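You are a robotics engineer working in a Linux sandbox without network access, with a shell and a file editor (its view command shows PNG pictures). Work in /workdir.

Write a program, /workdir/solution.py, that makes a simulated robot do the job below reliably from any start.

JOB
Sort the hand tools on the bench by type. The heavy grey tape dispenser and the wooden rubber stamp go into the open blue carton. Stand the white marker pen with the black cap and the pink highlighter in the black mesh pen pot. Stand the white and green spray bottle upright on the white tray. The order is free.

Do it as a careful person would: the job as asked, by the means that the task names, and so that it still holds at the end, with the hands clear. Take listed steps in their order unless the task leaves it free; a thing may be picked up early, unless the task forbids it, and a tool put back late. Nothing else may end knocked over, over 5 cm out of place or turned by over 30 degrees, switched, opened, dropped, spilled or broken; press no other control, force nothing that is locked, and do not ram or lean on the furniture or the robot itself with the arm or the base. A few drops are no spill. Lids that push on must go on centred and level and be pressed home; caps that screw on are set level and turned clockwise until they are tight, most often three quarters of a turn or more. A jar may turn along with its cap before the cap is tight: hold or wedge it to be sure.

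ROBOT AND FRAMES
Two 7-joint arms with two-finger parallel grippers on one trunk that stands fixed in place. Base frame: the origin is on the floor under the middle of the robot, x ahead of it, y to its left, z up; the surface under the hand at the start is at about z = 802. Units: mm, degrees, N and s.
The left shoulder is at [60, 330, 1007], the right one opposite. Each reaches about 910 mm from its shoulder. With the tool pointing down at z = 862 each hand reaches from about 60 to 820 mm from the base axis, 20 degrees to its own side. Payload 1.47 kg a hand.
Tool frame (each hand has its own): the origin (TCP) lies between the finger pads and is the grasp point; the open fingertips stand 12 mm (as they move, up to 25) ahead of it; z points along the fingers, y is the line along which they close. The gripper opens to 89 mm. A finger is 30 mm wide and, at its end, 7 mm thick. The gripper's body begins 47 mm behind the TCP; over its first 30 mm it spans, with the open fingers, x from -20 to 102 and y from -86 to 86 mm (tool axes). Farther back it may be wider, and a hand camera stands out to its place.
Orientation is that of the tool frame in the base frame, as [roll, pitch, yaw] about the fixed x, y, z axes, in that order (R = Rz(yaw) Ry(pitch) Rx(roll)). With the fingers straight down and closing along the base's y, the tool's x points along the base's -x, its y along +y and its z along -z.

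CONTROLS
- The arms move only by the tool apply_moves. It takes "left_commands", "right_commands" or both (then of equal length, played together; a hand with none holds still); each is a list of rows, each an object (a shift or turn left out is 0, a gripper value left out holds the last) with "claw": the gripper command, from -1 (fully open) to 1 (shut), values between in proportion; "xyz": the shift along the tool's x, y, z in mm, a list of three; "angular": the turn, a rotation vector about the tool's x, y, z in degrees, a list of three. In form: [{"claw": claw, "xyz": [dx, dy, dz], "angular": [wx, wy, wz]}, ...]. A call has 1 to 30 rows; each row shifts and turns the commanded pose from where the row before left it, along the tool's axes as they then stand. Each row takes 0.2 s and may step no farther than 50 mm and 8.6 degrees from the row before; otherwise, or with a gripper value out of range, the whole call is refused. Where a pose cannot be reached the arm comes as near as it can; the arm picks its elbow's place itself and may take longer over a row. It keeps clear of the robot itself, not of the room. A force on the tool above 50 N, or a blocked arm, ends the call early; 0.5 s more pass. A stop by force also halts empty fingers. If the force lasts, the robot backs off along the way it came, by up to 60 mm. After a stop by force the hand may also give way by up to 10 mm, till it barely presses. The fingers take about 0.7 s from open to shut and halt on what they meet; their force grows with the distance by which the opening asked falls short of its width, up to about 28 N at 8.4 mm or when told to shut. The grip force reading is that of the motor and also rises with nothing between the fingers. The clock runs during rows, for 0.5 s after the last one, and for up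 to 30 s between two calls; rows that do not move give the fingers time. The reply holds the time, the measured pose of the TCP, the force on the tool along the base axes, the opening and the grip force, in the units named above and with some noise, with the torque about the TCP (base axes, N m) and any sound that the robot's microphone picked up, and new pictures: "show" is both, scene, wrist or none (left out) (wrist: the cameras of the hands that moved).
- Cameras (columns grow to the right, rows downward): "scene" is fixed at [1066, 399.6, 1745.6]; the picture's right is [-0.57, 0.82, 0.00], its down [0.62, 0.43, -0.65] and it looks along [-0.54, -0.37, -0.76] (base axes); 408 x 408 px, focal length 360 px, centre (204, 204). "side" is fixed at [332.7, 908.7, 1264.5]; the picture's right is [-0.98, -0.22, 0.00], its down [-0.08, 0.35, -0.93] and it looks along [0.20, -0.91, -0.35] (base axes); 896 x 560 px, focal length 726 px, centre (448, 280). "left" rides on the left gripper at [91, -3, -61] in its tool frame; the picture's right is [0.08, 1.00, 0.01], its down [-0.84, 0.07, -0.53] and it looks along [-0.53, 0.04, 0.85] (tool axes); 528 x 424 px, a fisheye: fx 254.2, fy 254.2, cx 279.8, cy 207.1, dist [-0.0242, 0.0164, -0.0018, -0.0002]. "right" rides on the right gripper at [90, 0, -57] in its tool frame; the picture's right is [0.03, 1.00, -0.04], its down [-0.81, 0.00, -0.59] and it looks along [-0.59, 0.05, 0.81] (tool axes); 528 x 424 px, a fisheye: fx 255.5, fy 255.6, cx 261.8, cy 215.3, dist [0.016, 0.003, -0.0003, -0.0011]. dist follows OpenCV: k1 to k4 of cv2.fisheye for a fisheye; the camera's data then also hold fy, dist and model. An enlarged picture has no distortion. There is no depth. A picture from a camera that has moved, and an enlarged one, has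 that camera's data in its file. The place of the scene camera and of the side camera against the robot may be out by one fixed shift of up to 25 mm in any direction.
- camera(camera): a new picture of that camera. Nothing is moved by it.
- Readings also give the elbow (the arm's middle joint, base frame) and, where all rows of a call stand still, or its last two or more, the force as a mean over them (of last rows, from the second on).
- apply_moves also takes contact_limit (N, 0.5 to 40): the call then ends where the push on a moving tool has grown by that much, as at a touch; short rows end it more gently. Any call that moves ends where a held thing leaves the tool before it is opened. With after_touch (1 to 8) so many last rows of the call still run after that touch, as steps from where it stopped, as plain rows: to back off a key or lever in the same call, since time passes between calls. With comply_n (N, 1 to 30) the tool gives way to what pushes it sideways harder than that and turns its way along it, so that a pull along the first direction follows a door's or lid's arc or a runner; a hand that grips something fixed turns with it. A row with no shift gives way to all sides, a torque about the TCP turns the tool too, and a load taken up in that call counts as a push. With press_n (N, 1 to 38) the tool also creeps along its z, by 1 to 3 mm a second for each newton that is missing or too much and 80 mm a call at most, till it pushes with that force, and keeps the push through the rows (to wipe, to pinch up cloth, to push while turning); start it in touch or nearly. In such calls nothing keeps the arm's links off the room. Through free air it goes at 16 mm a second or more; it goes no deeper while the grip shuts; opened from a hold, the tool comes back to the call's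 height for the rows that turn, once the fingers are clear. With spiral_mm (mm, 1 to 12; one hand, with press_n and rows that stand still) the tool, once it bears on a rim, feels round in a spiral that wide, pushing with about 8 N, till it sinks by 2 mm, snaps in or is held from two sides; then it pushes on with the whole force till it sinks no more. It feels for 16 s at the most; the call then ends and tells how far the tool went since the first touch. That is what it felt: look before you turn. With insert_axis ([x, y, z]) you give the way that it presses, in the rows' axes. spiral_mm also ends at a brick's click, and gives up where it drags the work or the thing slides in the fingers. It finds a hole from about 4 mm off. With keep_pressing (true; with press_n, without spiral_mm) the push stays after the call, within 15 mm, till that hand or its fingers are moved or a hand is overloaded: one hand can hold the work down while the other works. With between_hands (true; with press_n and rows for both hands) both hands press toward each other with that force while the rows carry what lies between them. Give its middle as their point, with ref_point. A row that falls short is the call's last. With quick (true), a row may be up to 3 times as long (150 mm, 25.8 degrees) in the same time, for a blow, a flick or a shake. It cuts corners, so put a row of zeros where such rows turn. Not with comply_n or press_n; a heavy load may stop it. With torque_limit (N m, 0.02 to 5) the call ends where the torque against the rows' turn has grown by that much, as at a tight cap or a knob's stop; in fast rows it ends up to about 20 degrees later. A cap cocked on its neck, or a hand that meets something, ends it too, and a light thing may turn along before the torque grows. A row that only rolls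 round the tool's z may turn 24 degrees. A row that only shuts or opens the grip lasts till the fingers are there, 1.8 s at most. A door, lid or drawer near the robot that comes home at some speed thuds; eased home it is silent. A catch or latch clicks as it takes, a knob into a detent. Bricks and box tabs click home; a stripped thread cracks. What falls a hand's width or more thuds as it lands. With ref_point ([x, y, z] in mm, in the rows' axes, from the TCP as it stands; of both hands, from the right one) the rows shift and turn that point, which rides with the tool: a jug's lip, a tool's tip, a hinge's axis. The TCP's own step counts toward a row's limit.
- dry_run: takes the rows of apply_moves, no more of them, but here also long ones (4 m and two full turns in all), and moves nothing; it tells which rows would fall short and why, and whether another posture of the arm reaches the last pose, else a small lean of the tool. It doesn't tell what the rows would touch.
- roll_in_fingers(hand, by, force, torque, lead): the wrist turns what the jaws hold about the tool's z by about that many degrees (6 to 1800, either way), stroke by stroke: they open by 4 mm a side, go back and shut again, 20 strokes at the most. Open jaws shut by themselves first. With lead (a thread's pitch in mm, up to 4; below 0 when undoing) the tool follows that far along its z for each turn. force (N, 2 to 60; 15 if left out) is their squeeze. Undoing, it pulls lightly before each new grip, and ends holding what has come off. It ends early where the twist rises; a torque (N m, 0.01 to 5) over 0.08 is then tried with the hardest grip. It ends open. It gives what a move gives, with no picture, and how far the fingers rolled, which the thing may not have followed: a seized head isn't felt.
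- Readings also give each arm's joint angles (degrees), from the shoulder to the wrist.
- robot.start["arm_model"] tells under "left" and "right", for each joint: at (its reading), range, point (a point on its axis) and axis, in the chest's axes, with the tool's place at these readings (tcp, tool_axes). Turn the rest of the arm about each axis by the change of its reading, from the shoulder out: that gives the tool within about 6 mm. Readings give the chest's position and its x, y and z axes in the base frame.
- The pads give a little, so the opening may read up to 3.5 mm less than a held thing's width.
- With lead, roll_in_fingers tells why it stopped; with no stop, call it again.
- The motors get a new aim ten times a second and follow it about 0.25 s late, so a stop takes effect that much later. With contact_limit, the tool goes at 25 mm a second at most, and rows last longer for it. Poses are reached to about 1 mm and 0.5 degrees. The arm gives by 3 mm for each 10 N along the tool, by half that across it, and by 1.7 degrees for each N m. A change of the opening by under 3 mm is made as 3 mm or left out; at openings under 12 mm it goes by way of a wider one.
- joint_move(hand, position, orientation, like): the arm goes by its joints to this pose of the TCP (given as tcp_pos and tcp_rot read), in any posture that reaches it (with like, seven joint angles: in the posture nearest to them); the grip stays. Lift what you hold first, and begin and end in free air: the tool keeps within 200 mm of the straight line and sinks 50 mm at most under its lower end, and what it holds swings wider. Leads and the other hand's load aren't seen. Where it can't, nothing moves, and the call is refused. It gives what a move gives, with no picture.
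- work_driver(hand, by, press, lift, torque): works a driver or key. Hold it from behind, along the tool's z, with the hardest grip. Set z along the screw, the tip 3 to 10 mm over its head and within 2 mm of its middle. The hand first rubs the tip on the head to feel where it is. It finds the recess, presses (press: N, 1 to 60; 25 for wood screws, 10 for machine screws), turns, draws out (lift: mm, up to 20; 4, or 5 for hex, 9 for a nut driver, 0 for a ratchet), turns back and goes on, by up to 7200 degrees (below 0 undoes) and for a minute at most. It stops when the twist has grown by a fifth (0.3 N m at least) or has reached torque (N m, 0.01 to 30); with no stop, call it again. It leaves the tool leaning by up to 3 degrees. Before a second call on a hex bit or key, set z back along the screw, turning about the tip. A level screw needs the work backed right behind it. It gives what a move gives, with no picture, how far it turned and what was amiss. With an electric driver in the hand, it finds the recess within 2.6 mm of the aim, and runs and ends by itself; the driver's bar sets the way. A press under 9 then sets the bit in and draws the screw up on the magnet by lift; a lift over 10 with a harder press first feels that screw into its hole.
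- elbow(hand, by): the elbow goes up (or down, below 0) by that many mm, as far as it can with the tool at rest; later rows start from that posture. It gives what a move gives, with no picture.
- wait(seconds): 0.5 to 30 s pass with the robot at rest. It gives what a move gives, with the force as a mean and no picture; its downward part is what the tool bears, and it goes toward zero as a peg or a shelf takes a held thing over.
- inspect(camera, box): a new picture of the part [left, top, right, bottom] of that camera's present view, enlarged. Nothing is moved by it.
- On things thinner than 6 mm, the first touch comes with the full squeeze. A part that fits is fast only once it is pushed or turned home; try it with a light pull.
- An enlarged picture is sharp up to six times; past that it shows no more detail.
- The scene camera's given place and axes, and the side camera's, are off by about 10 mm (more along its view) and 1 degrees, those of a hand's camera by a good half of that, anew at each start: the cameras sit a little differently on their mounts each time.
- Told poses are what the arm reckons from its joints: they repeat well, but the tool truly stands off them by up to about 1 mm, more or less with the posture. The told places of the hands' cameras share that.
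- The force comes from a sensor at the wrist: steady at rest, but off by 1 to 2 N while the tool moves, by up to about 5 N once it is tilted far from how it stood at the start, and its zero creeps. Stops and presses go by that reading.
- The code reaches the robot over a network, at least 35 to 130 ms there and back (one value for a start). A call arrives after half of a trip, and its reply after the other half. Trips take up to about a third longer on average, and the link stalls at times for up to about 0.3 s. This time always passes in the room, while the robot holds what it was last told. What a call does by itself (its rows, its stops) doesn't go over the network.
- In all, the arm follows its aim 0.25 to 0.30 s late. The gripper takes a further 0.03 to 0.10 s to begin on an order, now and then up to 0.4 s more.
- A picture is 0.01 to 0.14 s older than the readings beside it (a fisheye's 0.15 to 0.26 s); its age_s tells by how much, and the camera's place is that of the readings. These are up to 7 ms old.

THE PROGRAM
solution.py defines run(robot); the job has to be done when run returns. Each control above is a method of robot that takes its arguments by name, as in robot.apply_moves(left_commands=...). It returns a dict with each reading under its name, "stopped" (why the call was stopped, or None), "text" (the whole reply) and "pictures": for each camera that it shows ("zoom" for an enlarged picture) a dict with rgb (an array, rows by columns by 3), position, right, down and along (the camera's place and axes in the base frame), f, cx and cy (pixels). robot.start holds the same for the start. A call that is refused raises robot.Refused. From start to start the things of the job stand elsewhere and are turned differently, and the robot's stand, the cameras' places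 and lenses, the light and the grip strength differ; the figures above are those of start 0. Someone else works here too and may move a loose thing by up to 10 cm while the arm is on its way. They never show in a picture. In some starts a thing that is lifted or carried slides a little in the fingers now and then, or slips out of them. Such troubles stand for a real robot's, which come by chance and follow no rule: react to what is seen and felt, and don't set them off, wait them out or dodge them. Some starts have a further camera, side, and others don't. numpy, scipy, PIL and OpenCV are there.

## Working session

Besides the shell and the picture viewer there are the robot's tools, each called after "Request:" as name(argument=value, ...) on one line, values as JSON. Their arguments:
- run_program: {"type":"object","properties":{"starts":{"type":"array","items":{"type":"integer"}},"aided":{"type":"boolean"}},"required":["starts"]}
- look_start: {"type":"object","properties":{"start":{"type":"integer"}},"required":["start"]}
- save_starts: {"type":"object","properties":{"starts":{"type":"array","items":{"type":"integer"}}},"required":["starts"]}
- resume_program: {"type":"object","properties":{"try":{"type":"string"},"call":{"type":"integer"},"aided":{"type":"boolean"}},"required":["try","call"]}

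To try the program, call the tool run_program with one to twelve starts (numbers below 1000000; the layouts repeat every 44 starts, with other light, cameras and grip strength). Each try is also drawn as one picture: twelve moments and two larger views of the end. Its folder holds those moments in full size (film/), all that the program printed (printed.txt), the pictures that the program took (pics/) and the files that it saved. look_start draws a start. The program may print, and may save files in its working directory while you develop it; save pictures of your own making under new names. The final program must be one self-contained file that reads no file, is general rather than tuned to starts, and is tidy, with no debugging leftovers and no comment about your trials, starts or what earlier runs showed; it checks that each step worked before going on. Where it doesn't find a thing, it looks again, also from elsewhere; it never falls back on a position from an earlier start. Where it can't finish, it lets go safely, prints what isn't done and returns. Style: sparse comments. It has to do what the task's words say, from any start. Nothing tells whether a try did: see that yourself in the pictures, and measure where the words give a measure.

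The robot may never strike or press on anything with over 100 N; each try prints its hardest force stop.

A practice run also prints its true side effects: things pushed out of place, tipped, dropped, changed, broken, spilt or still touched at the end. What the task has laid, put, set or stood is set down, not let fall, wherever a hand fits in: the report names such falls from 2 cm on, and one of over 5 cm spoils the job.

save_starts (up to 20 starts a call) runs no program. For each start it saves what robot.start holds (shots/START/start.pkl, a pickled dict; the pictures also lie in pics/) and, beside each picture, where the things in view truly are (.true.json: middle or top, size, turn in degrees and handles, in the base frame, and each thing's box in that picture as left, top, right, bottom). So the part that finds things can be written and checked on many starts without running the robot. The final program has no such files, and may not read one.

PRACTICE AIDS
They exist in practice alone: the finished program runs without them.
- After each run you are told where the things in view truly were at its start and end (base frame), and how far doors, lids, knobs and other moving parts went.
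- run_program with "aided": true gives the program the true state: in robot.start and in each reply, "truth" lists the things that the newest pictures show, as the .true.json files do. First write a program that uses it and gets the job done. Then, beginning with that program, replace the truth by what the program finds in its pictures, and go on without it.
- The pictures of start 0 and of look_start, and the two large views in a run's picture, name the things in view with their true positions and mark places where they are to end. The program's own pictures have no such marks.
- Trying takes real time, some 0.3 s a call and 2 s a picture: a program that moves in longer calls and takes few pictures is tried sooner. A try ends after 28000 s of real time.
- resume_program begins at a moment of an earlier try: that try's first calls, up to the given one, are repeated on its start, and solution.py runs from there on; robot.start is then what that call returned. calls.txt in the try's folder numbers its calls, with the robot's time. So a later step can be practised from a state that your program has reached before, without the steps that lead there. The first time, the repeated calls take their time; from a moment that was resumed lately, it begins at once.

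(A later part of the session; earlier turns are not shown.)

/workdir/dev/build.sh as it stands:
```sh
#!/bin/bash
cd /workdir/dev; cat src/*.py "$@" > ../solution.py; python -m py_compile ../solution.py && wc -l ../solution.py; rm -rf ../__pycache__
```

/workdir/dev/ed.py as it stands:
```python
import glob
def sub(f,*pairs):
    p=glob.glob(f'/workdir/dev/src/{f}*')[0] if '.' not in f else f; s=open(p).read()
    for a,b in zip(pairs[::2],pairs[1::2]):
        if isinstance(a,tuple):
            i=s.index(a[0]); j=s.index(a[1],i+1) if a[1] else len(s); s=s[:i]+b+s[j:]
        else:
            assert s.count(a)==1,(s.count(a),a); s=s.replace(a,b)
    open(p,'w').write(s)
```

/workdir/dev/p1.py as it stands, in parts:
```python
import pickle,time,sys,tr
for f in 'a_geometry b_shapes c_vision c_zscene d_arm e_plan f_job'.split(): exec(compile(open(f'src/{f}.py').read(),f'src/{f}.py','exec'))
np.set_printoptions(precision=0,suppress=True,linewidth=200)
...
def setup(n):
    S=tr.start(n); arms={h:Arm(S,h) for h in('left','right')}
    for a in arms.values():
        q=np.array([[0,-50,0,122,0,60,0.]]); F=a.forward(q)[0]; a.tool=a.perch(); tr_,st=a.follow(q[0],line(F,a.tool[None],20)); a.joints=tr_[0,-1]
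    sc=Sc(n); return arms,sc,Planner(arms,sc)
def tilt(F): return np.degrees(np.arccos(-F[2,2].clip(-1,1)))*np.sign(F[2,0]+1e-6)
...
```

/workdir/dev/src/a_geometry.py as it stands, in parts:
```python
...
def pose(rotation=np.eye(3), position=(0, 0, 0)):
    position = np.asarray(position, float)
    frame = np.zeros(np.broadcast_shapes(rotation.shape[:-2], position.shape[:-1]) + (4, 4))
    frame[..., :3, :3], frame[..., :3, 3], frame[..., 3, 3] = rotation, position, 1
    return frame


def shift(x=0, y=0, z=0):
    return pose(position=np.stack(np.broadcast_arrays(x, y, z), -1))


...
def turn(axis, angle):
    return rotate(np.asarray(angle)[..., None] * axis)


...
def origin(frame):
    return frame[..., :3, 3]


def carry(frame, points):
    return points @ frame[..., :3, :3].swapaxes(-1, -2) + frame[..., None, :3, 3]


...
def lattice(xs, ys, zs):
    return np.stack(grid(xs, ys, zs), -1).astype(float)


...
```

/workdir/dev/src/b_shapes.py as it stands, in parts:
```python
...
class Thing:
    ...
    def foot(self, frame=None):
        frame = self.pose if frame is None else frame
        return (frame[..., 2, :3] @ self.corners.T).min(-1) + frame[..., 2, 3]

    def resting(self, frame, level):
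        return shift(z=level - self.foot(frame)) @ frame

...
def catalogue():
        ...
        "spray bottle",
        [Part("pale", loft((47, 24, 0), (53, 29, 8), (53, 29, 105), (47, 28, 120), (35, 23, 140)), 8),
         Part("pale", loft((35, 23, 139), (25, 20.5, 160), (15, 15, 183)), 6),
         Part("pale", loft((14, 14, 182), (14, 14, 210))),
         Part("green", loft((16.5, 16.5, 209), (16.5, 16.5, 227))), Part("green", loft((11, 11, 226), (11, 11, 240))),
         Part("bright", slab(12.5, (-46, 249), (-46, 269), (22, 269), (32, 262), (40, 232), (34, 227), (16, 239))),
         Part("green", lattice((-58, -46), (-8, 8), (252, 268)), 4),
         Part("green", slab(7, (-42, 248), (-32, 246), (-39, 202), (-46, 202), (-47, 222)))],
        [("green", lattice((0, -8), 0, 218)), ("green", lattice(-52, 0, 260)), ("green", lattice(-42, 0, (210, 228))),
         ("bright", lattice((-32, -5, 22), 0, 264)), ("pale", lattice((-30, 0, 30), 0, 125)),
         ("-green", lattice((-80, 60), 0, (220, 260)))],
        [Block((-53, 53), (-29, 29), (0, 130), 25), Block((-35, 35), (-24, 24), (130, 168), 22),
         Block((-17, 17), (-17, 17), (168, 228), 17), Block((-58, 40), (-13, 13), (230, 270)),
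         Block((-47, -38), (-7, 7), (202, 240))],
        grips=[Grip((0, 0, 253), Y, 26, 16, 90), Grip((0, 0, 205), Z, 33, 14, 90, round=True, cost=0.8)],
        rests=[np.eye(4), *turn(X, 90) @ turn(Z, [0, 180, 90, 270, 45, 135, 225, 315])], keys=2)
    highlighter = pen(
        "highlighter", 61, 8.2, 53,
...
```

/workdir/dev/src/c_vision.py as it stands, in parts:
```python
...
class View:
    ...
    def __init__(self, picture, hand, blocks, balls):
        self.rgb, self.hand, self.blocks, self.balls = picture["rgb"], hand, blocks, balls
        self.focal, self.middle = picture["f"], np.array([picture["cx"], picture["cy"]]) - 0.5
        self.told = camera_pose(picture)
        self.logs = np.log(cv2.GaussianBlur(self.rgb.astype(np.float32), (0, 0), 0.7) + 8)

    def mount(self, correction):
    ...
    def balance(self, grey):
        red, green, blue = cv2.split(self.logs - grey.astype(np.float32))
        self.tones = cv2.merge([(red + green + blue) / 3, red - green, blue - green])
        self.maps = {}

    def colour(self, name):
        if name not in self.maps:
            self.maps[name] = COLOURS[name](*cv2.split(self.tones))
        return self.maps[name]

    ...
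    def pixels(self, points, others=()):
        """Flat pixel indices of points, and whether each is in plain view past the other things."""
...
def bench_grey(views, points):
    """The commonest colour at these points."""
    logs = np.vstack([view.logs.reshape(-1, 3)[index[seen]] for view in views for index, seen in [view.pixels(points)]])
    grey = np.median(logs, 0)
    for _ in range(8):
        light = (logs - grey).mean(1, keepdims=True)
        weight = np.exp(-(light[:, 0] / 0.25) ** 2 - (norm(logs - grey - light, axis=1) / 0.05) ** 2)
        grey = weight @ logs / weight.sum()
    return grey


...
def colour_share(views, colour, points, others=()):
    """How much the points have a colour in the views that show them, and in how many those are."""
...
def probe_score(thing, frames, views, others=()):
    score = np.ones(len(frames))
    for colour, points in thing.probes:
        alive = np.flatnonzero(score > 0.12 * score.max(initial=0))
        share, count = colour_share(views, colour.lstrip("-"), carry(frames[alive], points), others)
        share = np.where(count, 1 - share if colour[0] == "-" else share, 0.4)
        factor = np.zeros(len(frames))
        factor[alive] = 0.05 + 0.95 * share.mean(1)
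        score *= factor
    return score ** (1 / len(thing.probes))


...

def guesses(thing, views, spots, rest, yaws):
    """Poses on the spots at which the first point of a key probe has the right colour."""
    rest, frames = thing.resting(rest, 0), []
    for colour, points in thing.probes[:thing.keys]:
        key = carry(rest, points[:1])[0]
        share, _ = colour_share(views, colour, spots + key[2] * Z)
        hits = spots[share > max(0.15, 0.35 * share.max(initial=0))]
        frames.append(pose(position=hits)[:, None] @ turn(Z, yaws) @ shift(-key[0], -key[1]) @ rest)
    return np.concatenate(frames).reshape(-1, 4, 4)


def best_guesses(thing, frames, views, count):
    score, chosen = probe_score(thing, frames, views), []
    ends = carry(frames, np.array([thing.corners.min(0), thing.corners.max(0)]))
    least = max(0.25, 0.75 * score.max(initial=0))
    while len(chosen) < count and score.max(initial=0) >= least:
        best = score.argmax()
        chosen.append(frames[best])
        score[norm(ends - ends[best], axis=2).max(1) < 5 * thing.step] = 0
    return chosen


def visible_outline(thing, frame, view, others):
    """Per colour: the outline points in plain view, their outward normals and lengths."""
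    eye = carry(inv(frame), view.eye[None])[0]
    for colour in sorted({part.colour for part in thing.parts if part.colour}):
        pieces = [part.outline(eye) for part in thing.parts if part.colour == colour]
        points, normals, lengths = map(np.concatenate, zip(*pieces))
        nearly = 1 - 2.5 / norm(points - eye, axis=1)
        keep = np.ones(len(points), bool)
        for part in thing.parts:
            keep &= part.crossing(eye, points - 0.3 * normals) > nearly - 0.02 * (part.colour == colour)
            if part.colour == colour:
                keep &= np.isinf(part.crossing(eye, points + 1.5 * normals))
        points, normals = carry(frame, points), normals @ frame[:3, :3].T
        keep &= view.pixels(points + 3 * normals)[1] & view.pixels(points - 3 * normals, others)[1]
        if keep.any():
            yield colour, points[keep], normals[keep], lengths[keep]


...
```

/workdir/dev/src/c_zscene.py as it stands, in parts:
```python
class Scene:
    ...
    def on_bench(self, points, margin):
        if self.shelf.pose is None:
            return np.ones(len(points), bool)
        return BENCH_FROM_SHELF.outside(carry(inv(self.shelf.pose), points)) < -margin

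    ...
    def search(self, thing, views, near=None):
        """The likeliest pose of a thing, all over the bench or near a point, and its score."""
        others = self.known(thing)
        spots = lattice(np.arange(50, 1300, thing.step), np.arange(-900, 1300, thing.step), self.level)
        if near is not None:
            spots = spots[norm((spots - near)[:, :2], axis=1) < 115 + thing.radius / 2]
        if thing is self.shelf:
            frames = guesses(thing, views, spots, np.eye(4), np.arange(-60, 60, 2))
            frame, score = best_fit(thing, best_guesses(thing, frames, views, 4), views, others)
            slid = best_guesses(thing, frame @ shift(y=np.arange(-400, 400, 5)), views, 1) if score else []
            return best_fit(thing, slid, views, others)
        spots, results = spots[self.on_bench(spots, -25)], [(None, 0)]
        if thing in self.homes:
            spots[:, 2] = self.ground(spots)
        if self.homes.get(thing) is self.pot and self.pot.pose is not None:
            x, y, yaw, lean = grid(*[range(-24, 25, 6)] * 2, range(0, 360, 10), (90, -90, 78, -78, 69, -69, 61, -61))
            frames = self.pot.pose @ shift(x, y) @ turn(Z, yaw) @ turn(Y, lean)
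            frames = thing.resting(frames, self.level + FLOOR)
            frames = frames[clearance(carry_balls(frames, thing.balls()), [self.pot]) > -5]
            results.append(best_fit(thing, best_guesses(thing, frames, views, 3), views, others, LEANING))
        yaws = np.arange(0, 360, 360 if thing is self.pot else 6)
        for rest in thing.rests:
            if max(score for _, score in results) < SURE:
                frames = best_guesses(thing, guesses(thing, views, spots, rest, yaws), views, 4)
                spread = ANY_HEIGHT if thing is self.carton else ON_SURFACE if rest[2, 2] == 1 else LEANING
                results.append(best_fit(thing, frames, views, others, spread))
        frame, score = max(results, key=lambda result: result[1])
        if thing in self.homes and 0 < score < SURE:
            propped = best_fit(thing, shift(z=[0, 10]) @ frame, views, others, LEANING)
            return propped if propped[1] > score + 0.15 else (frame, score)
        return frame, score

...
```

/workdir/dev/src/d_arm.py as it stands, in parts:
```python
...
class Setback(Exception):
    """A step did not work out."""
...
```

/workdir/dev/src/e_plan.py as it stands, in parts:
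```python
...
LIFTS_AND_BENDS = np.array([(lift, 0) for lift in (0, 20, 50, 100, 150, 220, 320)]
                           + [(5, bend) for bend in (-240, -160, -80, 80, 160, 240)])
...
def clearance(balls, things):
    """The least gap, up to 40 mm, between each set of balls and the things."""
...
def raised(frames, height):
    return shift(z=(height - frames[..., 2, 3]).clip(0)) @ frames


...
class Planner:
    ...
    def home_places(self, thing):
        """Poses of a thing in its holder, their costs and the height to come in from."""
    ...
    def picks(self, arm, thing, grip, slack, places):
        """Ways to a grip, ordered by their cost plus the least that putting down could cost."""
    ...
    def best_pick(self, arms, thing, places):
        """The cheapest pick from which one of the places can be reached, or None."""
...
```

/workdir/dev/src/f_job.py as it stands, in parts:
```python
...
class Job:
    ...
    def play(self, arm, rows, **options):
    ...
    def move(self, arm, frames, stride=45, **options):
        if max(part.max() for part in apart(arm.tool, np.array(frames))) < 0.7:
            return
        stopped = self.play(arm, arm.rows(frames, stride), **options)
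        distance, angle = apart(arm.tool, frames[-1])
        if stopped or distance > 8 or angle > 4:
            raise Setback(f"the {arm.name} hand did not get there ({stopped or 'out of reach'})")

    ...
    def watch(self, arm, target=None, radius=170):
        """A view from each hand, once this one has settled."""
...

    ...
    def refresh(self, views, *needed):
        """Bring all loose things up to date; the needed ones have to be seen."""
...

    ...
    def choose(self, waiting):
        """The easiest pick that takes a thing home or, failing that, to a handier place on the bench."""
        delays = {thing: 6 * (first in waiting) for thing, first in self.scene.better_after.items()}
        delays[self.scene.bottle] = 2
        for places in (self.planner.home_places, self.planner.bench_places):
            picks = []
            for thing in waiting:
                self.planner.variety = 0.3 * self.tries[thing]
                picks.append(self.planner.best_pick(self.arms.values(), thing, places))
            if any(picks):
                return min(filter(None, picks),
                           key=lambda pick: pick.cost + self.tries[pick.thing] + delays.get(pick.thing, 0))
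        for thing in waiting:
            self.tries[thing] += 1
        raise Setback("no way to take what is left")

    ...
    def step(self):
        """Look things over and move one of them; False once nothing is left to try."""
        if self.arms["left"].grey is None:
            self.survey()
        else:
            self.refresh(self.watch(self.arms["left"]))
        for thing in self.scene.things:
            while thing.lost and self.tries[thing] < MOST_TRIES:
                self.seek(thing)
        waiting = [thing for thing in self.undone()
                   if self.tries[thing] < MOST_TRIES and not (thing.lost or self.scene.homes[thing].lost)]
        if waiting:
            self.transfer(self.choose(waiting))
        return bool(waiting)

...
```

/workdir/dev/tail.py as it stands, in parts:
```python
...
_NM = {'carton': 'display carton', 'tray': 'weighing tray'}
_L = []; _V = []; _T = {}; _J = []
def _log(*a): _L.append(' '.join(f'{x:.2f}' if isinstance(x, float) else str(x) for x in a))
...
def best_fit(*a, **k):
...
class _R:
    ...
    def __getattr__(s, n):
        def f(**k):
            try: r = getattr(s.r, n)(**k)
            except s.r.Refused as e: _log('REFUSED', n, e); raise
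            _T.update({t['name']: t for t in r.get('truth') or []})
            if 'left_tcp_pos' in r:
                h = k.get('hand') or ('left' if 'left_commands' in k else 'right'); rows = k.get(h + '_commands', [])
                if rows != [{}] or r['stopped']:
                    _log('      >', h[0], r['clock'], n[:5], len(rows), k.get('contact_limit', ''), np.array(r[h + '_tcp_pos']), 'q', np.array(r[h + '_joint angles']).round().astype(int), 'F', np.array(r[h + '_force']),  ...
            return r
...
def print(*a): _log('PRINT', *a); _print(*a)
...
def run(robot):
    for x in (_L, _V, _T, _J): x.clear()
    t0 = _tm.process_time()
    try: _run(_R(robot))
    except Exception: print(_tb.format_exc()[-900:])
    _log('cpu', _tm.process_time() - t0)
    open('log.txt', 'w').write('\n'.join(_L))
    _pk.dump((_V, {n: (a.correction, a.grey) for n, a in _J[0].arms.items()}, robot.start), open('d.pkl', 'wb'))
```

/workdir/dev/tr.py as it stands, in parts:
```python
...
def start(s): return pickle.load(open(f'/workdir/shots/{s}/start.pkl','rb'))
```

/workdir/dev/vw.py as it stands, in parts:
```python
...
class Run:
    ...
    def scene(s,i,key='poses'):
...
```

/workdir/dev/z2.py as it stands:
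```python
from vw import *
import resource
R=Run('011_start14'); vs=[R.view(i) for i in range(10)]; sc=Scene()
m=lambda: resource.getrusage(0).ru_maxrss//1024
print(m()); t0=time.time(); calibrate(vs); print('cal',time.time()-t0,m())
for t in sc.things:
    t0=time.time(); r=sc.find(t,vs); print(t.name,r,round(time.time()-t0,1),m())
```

```bash
cd /workdir/dev; python - <<'E'
from ed import sub
sub('b_shapes','''[("green", lattice((0, -8), 0, 218)), ("green", lattice(-52, 0, 260)), ("green", lattice(-42, 0, (210, 228))),
''','''[("green", np.array([(0, 0, 218), (-52, 0, 260)])),
         ("green", np.array([(-42, 0, 210), (-42, 0, 228), (-8, 0, 218), (-52, 0, 260)])),
''')
sub('c_vision',
'''        self.logs = np.log(cv2.GaussianBlur(self.rgb.astype(np.float32), (0, 0), 0.7) + 8)
''','''
    def logs(self):
        return np.log(cv2.GaussianBlur(self.rgb.astype(np.float32), (0, 0), 0.7) + 8)
''','self.logs - grey','self.logs() - grey',
'''    logs = np.vstack([view.logs.reshape(-1, 3)[index[seen]] for view in views for index, seen in [view.pixels(points)]])
''','''    logs = np.vstack([view.logs().reshape(-1, 3)[index[seen]]
                      for view in views for index, seen in [view.pixels(points)]])
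''',
'''        alive = np.flatnonzero(score > 0.12 * score.max(initial=0))
''','''        alive = np.flatnonzero(score > max(0.12 * score.max(initial=0), 0.25 * 0.55 ** number))
''','''    for colour, points in thing.probes:
        alive''','''    for number, (colour, points) in enumerate(thing.probes):
        alive''',
('def guesses','def visible_outline'),'''def best_guesses(thing, frames, views, count):
    score, chosen = probe_score(thing, frames, views), []
    good = score >= max(0.25, 0.75 * score.max(initial=0))
    frames, score = frames[good], score[good]
    ends = carry(frames, np.array([thing.corners.min(0), thing.corners.max(0)]))
    while len(chosen) < count and score.any():
        best = score.argmax()
        chosen.append(best)
        score[norm(ends - ends[best], axis=2).max(1) < 5 * thing.step] = 0
    return frames[chosen]


def guesses(thing, views, spots, rest, yaws):
    """The likeliest of the poses that put a key probe over a spot of its colour."""
    rest, (colour, points), frames = thing.resting(rest, 0), thing.probes[0], []
    for key in carry(rest, points[:thing.keys]):
        share, _ = colour_share(views, colour, spots + key[2] * Z)
        hits = spots[share > max(0.15, 0.35 * share.max(initial=0))]
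        stances = turn(Z, yaws) @ shift(-key[0], -key[1]) @ rest
        for some in np.array_split(hits, len(hits) // 300 + 1):
            frames.append(best_guesses(thing, (pose(position=some)[:, None] @ stances).reshape(-1, 4, 4), views, 4))
    return best_guesses(thing, np.concatenate(frames), views, 4)


''')
sub('c_zscene','best_fit(thing, best_guesses(thing, frames, views, 4), views, others)','best_fit(thing, frames, views, others)',
'best_guesses(thing, guesses(thing, views, spots, rest, yaws), views, 4)','guesses(thing, views, spots, rest, yaws)')
sub('f_job',('        for places in (self.planner.home','        for thing in waiting:\n            self.tries'),'''        handicaps = {thing: delays.get(thing, 0) + self.tries[thing] for thing in waiting}
        for places in (self.planner.home_places, self.planner.bench_places):
            best, least = None, np.inf
            for thing in sorted(waiting, key=handicaps.get):
                if least > handicaps[thing] + 1.2:
                    self.planner.variety = 0.3 * self.tries[thing]
                    pick = self.planner.best_pick(self.arms.values(), thing, places)
                    if pick and pick.cost + handicaps[thing] < least:
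                        best, least = pick, pick.cost + handicaps[thing]
            if best:
                return best
''','''        else:
            self.refresh(self.watch(self.arms["left"]))
''','''        self.refresh(self.watch(self.arms["left"]))
''')
sub('tail.py',"    _log('cpu', _tm.process_time() - t0)","    import resource, os; _log('cpu', _tm.process_time() - t0, 'mem', resource.getrusage(0).ru_maxrss // 1024, 'gap', max(_G), 'wall', max(_W))",
"_L = [];","_G = [0.]; _W = [0.]; _P = []; _L = [];",
"            try: r = getattr","            if _P: _G.append(_tm.process_time() - _P[0]); _W.append(_tm.time() - _P[1])\n            try: r = getattr",
"            _T.update(","            _P[:] = _tm.process_time(), _tm.time()\n            _T.update(")
E
python z2.py; cat > z4.py <<'E'
from p1 import *
import resource,cProfile,pstats
arms,sc,P=setup(14); m=lambda: resource.getrusage(0).ru_maxrss//1024
pr=cProfile.Profile(); pr.enable()
for t in sc.homes:
    t0=time.time(); k=P.best_pick(arms.values(),t,P.home_places); print(t.name,round(time.time()-t0,1),m())
pr.disable(); pstats.Stats(pr).sort_stats('tottime').print_stats(8)
E
python z4.py | cut -c1-150 | grep -v '^$'
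```

```text
159
cal 0.8574459552764893 219
carton True 1.0 219
shelf True 1.5 231
tray True 0.9 252
pen pot True 0.4 252
spray bottle True 0.8 263
tape dispenser True 0.3 273
rubber stamp True 1.1 300
highlighter True 0.9 313
marker pen True 3.9 318
spray bottle 1.0 161
tape dispenser 0.9 185
rubber stamp 2.7 185
highlighter 1.0 185
marker pen 1.1 185
         2746657 function calls in 6.592 seconds
   Ordered by: internal time
   List reduced from 223 to 8 due to restriction <8>
   ncalls  tottime  percall  cumtime  percall filename:lineno(function)
     3020    1.297    0.000    1.530    0.001 src/d_arm.py:71(forward)
    34255    1.023    0.000    1.023    0.000 {method 'reduce' of 'numpy.ufunc' objects}
       26    0.365    0.014    2.756    0.106 src/d_arm.py:82(follow)
     1270    0.319    0.000    0.957    0.001 src/d_arm.py:103(awkwardness)
       20    0.304    0.015    2.102    0.105 src/e_plan.py:260(onward)
     8839    0.220    0.000    0.298    0.000 src/a_geometry.py:133(outside)
```

```bash
cd /workdir/runs; for s in 4 6 9 12; do grep -B7 -A1 'PRINT' 012_start$s/log.txt | grep -v ' view ' | cut -c1-235 | sed 's/ q \[[^]]*\]//'; grep -A30 'PRINT' 012_start$s/log.txt | grep -i 'track\|find' | cut -c1-150 | head -3; echo; done
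```

```text
  hold [0.62] moved 4.24 rot [-0.1  2.5 -0.2] err [-0.9 -0.1  0.9] yaw -3 ttilt 80
  TRACK pen pot True [0.73] moved 0.71 err [ 0.4 -1.8 -1.7] yaw 26 ttilt 0
      > r 238.70 apply 3  [ 684.7  -96.8 1047.5] F [0.3 5.9 1.5] [-0.58, 0.23, -0.63] w 16.70 28.00 
      > r 243.70 apply 10 5.20 [684.2 -96.8 935.6] F [0.7 5.9 1.3] [-0.56, 0.22, -0.61] w 0.00 20.90 stopped in row 10 (right hand): the held thing left the tool; the commanded pose is now the mea
      > r 245.10 wait 0  [684.2 -96.8 935.6] F [0.5 6.2 1.4] [-0.57, 0.21, -0.64] w 0.00 21.20 
PRINT Setback: the highlighter slipped out of the fingers
      > r 246.30 apply 2  [684.2 -96.8 935.6] F [0.6 6.1 1.1] [-0.55, 0.19, -0.63] w 16.00 0.00 
  TRACK highlighter True [0.42, 0.82] moved 27.79 err [ 0.7 -0.9 -2.2] yaw -1 ttilt 69
  TRACK marker pen True [0.72] moved 2.41 err [ 0.7 -0.2 -1.8] yaw -1 ttilt 0

      > l 90.90 apply 2  [568.   -8.7 847.4] F [-0.2 -0.2 -0.5] [0.04, -0.04, -0.01] w 16.80 28.30 
  GRASPED weight 0.60
  hold [0.81] moved 2.38 rot [0.  1.5 0. ] err [ 1.4  1.6 -0.3] yaw -1 ttilt 0
      > l 95.80 apply 16  [ 736.6  203.3 1036.5] F [-0.3 -0.3  0.4] [0.02, 0.06, 0.04] w 0.00 20.40 stopped in row 16 (left hand): the held thing left the tool; the commanded pose is now the measu
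      > r 97.10 wait 0  [ 330.  -420.1 1320.1] F [ 0.9  0.3 -0.4] [0.01, 0.05, 0.06] w 88.80 0.10 
PRINT Setback: the highlighter slipped out of the fingers
      > l 98.80 apply 5  [ 736.8  203.1 1136.6] F [-0.1 -0.3  0.3] [0.02, 0.05, 0.04] w 0.00 19.90 
--
      > l 311.80 apply 2  [467.6  35.  847.4] F [-0.1  0.1  0. ] [-0.02, -0.03, -0.01] w 16.80 27.90 
  GRASPED weight 0.10
  hold [0.37, 0.37] moved 1.46 rot [ 0.  -0.1  0.6] err [-0.4 -0.1 -2.6] yaw -1 ttilt 0
      > l 316.20 apply 15  [ 466.6   34.5 1162. ] F [-0.7 -0.3 -0.2] [0.05, -0.1, -0.01] w 0.00 22.20 stopped in row 15 (left hand): the held thing left the tool; the commanded pose is now the measured o
      > r 317.60 wait 0  [ 330.6 -420.2 1320. ] F [ 0.8  0.4 -0.8] [0.04, 0.02, 0.04] w 88.40 0.00 
PRINT Setback: the marker pen slipped out of the fingers
      > l 320.60 apply 12  [ 330.   420.5 1320.1] F [-0.1 -0.5  0. ] [0.09, 0.01, 0.02] w 0.00 23.00 
    track highlighter True [0.09, 0.44, 0.36, 0.46] moved 144.33 err [ 7.3 -3.8  1.4] yaw -54 ttilt 90
  TRACK tape dispenser True [0.91] moved 1.01 err [ 1.4  1.5 -0.7] yaw 0 ttilt 0
  TRACK tape dispenser True [0.77] moved 0.43 err [ 1.6  1.2 -0.6] yaw 0 ttilt 0

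  TRACK highlighter True [0.74] moved 0.51 err [-0.1  1.6 -1.4] yaw 0 ttilt 0
      > l 152.10 apply 14 3 [615.2 -42.5 832.2] F [-0.3  0.3  0.6] [-0.04, 0.03, 0.0] w 44.50 0.10 stopped in row 11 (left hand): the force on the tool changed by as much as was asked; the commanded pose
      > l 153.50 apply 4  [615.  -42.3 835.5] F [0.3 0.  0. ] [-0.01, 0.06, 0.0] w 44.90 0.10 
      > l 154.40 apply 2  [615.  -42.2 835.3] F [0.2 0.  0.1] [-0.01, 0.04, 0.0] w 44.90 0.00 
      > l 155.80 apply 2  [615.  -42.3 835.3] F [ 0.2 -0.2 -0.1] [0.01, 0.04, 0.0] w 16.00 23.20 
      > l 157.80 apply 6 20 [615.2 -42.1 861.3] F [ 0.3  0.1 -0.1] [-0.03, 0.07, -0.02] w 0.00 18.80 stopped in row 6 (left hand): the held thing left the tool; the commanded pose is now the measured one
      > r 159.20 wait 0  [ 330.2 -420.2 1320. ] F [0.5 1.4 1.8] [-0.24, 0.24, -0.09] w 88.90 0.10 
PRINT Setback: the highlighter slipped out of the fingers
      > l 160.40 apply 2  [615.2 -42.1 861.3] F [ 0.2 -0.2  0.1] [0.01, 0.06, -0.02] w 16.00 0.00 
  TRACK rubber stamp True [0.91] moved 0.45 err [ 0.4 -0.1 -1.1] yaw -0 ttilt 0
  TRACK rubber stamp True [0.82] moved 0.71 err [ 0.4 -0.3 -1.1] yaw -1 ttilt 0

      > l 145.60 apply 2  [590.4  -3.8 882. ] F [ 0.5  0.2 -0.7] [-0.02, 0.06, -0.02] w 31.20 28.20 
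  GRASPED weight 0.40
  hold [0.67] moved 7.90 rot [-0.8 -7.2  0. ] err [ 2.1 -1.9 -0.3] yaw 1 ttilt 0
      > l 148.60 apply 7  [590.9  -4.7 977.5] F [-0.2  0.5 -0.4] [-0.06, -0.05, 0.0] w 0.00 22.40 stopped in row 7 (left hand): the held thing left the tool; the commanded pose is now the measured one
      > r 150.00 wait 0  [ 330.1 -420.2 1320.3] F [0.3 0.  0. ] [-0.02, 0.04, 0.06] w 88.80 0.10 
PRINT Setback: the rubber stamp slipped out of the fingers
      > l 153.90 apply 16  [ 328.5  420.3 1320.2] F [ 0.5  0.4 -0.9] [-0.06, -0.07, -0.07] w 0.00 22.60 
--
  TRACK marker pen True [0.85] moved 0.51 err [ 0.2  0.  -0.8] yaw -0 ttilt 145
      > r 249.00 apply 14 3 [ 479.  -195.1  818.5] F [0.7 0.6 0.6] [-0.07, 0.1, 0.03] w 44.80 0.10 stopped in row 10 (right hand): the force on the tool changed by as much as was asked; the commanded pos
      > r 250.40 apply 4  [ 478.6 -195.1  821.7] F [0.7 0.5 0.2] [-0.07, 0.1, 0.02] w 44.80 0.10 
      > r 251.50 apply 2  [ 478.7 -195.2  821.6] F [0.6 0.5 0.2] [-0.07, 0.09, 0.02] w 44.80 0.10 
      > r 252.90 apply 2  [ 478.7 -195.2  821.6] F [0.7 0.5 0.2] [-0.07, 0.11, 0.02] w 16.80 27.40 
      > r 254.40 apply 6 20 [ 478.5 -195.2  843.7] F [0.8 0.5 0.3] [-0.07, 0.11, 0.03] w 0.00 19.70 stopped in row 5 (right hand): the held thing left the tool; the commanded pose is now the measured one
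      > r 255.80 wait 0  [ 478.5 -195.2  843.7] F [0.7 0.4 0.1] [-0.06, 0.1, 0.02] w 0.00 20.20 
PRINT Setback: the marker pen slipped out of the fingers
      > r 257.00 apply 2  [ 478.5 -195.2  843.7] F [0.8 0.4 0.2] [-0.06, 0.12, 0.03] w 16.00 0.10 
    track rubber stamp False [0.0, 0.27, 0.3, 0.26, 0.28] moved 0.00 err [132.8  19.4  22.2] yaw 21 ttilt 89
    track marker pen True [0.05, 0.14, 0.8] moved 53.84 err [ 0.  -0.6 -1.1] yaw -1 ttilt 145
  TRACK rubber stamp True [0.0, 0.26, 0.78] moved 177.84 err [ 1.7 -0.1  0.6] yaw -0 ttilt 89
```

```bash
cd /workdir/dev; python - <<'E'
from ed import sub
sub('e_plan',('LIFTS_AND_BENDS =','\n\n@dataclass'),'''
# Rows of the lift above a route's lower end, the bend to the side and the added height at its end.
DETOURS = np.array([(lift, 0, 0) for lift in (0, 20, 50, 100, 150, 220, 320)]
                   + [(5, bend, 0) for bend in (-240, -160, -80, 80, 160, 240)]
                   + [(0, 0, 40), (0, 0, 90), (50, 0, 70), (20, 0, 160), (20, -120, 70), (20, 120, 70)])
''','range(len(LIFTS_AND_BENDS))','range(len(DETOURS))','lift, bend = LIFTS_AND_BENDS','lift, bend, crest = DETOURS',
'raised(start, height), raised(entry, height)','raised(start, height), shift(z=crest) @ raised(entry, height)',
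'''        effort = (lift * (8 if held is self.scene.bottle else 1) + spin + 2 * abs(bend)) / 500
''','''        care = 8 if held is self.scene.bottle else 3 if held else 1
        effort = (care * (lift + crest / 2) + spin + 2 * abs(bend)) / 500
''',
'''            cost += 6 * (~self.scene.on_bench(origin(path), 50)).mean()
''','''            inland = 0.5 * (hand[:, :, 2].min(1) - self.scene.level) + 50
            cost += 4 * (~self.scene.on_bench(hand[:, -1, :3], inland)).mean()
''')
E
cat > p4.py <<'E'
from p1 import *
arms,sc,P=setup(2); b=sc.bottle
for t in sc.things:
    if t is not b and t is not sc.tray: t.pose=None
sc.tray.pose=shift(750,250,sc.level)
rest=int(sys.argv[1])
for x,y in ((500,-400),(620,-250),(750,-300),(680,-50)):
    o=f'{x},{y}: '
    for h in range(0,360,45):
        b.pose=b.resting(shift(x,y)@turn(Z,h+90)@b.rests[rest],sc.level)
        sc.tray.pose=shift(750,250 if y<-100 else -450 if h<180 else 300,sc.level)
        k=P.best_pick(arms.values(),b,P.home_places)
        if k: o+=f'{h}:{k.cost:.1f}{k.arm.name[0]}t{tilt(k.route.goal):.0f} '
        else:
            n=[r for a in arms.values() for g in b.grips for r in P.picks(a,b,g,12,P.home_places(b))]
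            o+=f'{h}:NONE{sorted({int(round(tilt(r[-1].goal))) for r in n})} '
    print(o,flush=True)
E
export OMP_NUM_THREADS=1; (python p4.py 1 > o1.txt 2>&1 & (python p4.py 3;python p4.py 4) > o2.txt 2>&1; wait); cat o1.txt o2.txt
```

```text
500,-400: 0:4.0rt0 45:3.2rt0 90:3.3rt-10 135:4.3rt-10 180:4.4rt-10 225:4.0rt-10 270:3.6rt0 315:3.4rt0 
620,-250: 0:NONE[-20, 20, 30] 45:3.8rt20 90:3.4rt10 135:4.2rt-20 180:4.6rt0 225:4.4rt-10 270:3.8rt0 315:3.5rt20 
750,-300: 0:NONE[] 45:NONE[] 90:6.9rt30 135:4.1rt-10 180:4.6rt10 225:4.6rt0 270:6.0rt20 315:NONE[] 
680,-50: 0:NONE[] 45:NONE[] 90:NONE[] 135:3.6rt-20 180:3.6lt10 225:5.6rt-10 270:4.8rt0 315:8.2rt30 
500,-400: 0:1.5rt10 45:0.6rt10 90:0.9rt0 135:2.4rt-10 180:3.6rt0 225:1.2rt-10 270:0.9rt0 315:0.6rt10 
620,-250: 0:NONE[20, 30] 45:1.3rt30 90:0.9rt10 135:1.3rt-10 180:2.1rt0 225:1.8rt0 270:1.2rt10 315:1.1rt30 
750,-300: 0:NONE[] 45:NONE[] 90:5.8rt30 135:1.6rt-10 180:2.1rt0 225:1.7rt0 270:3.8rt30 315:NONE[] 
680,-50: 0:NONE[] 45:NONE[] 90:NONE[] 135:1.0rt0 180:0.9lt10 225:2.7rt0 270:2.1rt0 315:9.2rt30 
500,-400: 0:2.4rt10 45:1.4rt10 90:1.7rt10 135:4.0rt-40 180:4.6rt0 225:2.8rt10 270:2.1rt10 315:1.9rt20 
620,-250: 0:NONE[20, 30] 45:1.9rt20 90:1.7rt10 135:2.2rt10 180:3.6rt0 225:3.1rt10 270:2.3rt20 315:1.6rt20 
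750,-300: 0:NONE[] 45:NONE[] 90:8.0rt30 135:3.5rt-40 180:3.7rt0 225:3.2rt10 270:4.5rt20 315:NONE[] 
680,-50: 0:NONE[] 45:NONE[] 90:NONE[] 135:1.9rt20 180:1.5lt50 225:4.2rt0 270:3.5rt10 315:9.1rt30 
```

```bash
cd /workdir/dev; cat > x2.py <<'E'

# ======== dev only: let go of things on purpose to exercise the recovery code
_rng = [None]; _dropped = set()
_TIP = 0.6
_travel = Job.travel
def _drop_travel(s, arm, route):
    if _rng[0] is None: _rng[0] = np.random.default_rng(int(abs(s.robot.start['left_tcp_pos'][0]) * 10))
    rng, t = _rng[0], arm.held
    if not t or t in _dropped: return _travel(s, arm, route)
    _dropped.add(t)
    path = np.concatenate(route.legs[:3]); n = rng.integers(5, len(path))
    if t is s.scene.bottle and rng.random() < _TIP:
        for _ in range(50):
            n = rng.integers(6, 20); an = rng.random() * 360; F = path[n] @ arm.hold; d = turn(Z, an)[:3, 0]
            pts = origin(F) + np.outer([60, 120, 180, 240, 300], d)
            if s.scene.on_bench(pts, 60).all() and clearance(np.c_[pts, [70] * 5], [s.scene.pot, s.scene.carton]) > 0 and pts[2, 0] < 760: break
        s.move(arm, path[:n + 1], 20)
        P = pose(position=origin(t.pose))
        s.play(arm, arm.rows([shift(z=-10) @ P @ turn(np.cross(Z, d), 32) @ inv(P) @ arm.tool], 20)); rows = []
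    else:
        rows = arm.rows(path[:n + 1], 15 if arm.load > 3 else 25)
    k = max(0, len(rows) - 5); s.play(arm, rows[:k]); rows = rows[k:] + [{} for _ in range(4)]
    rows[0]['claw'] = -1 if t is s.scene.bottle else max(-1, 1 - 2 * (arm.opening + 25) / 89)
    _log('PRINT DROP', t.name, n, 'height', float(t.foot() - s.scene.level))
    s.play(arm, rows + [{'claw': 1}, {}, {}])
    raise Setback('drop did not happen')
Job.travel = _drop_travel
E
./build.sh tail.py x2.py; cat > lg.sh <<'E'
#!/bin/bash
# lg.sh RUN : short story of each try
for d in /workdir/runs/$1_start*; do echo "== $d $(grep ^cpu $d/log.txt)"; grep -E 'PRINT|REFUSED|False|^  find|moved ([2-9][0-9]|[0-9]{3})\.' $d/log.txt | tail -n +10 | cut -c1-${2:-150}; done
E
chmod +x lg.sh
```

```text
1670 ../solution.py
```

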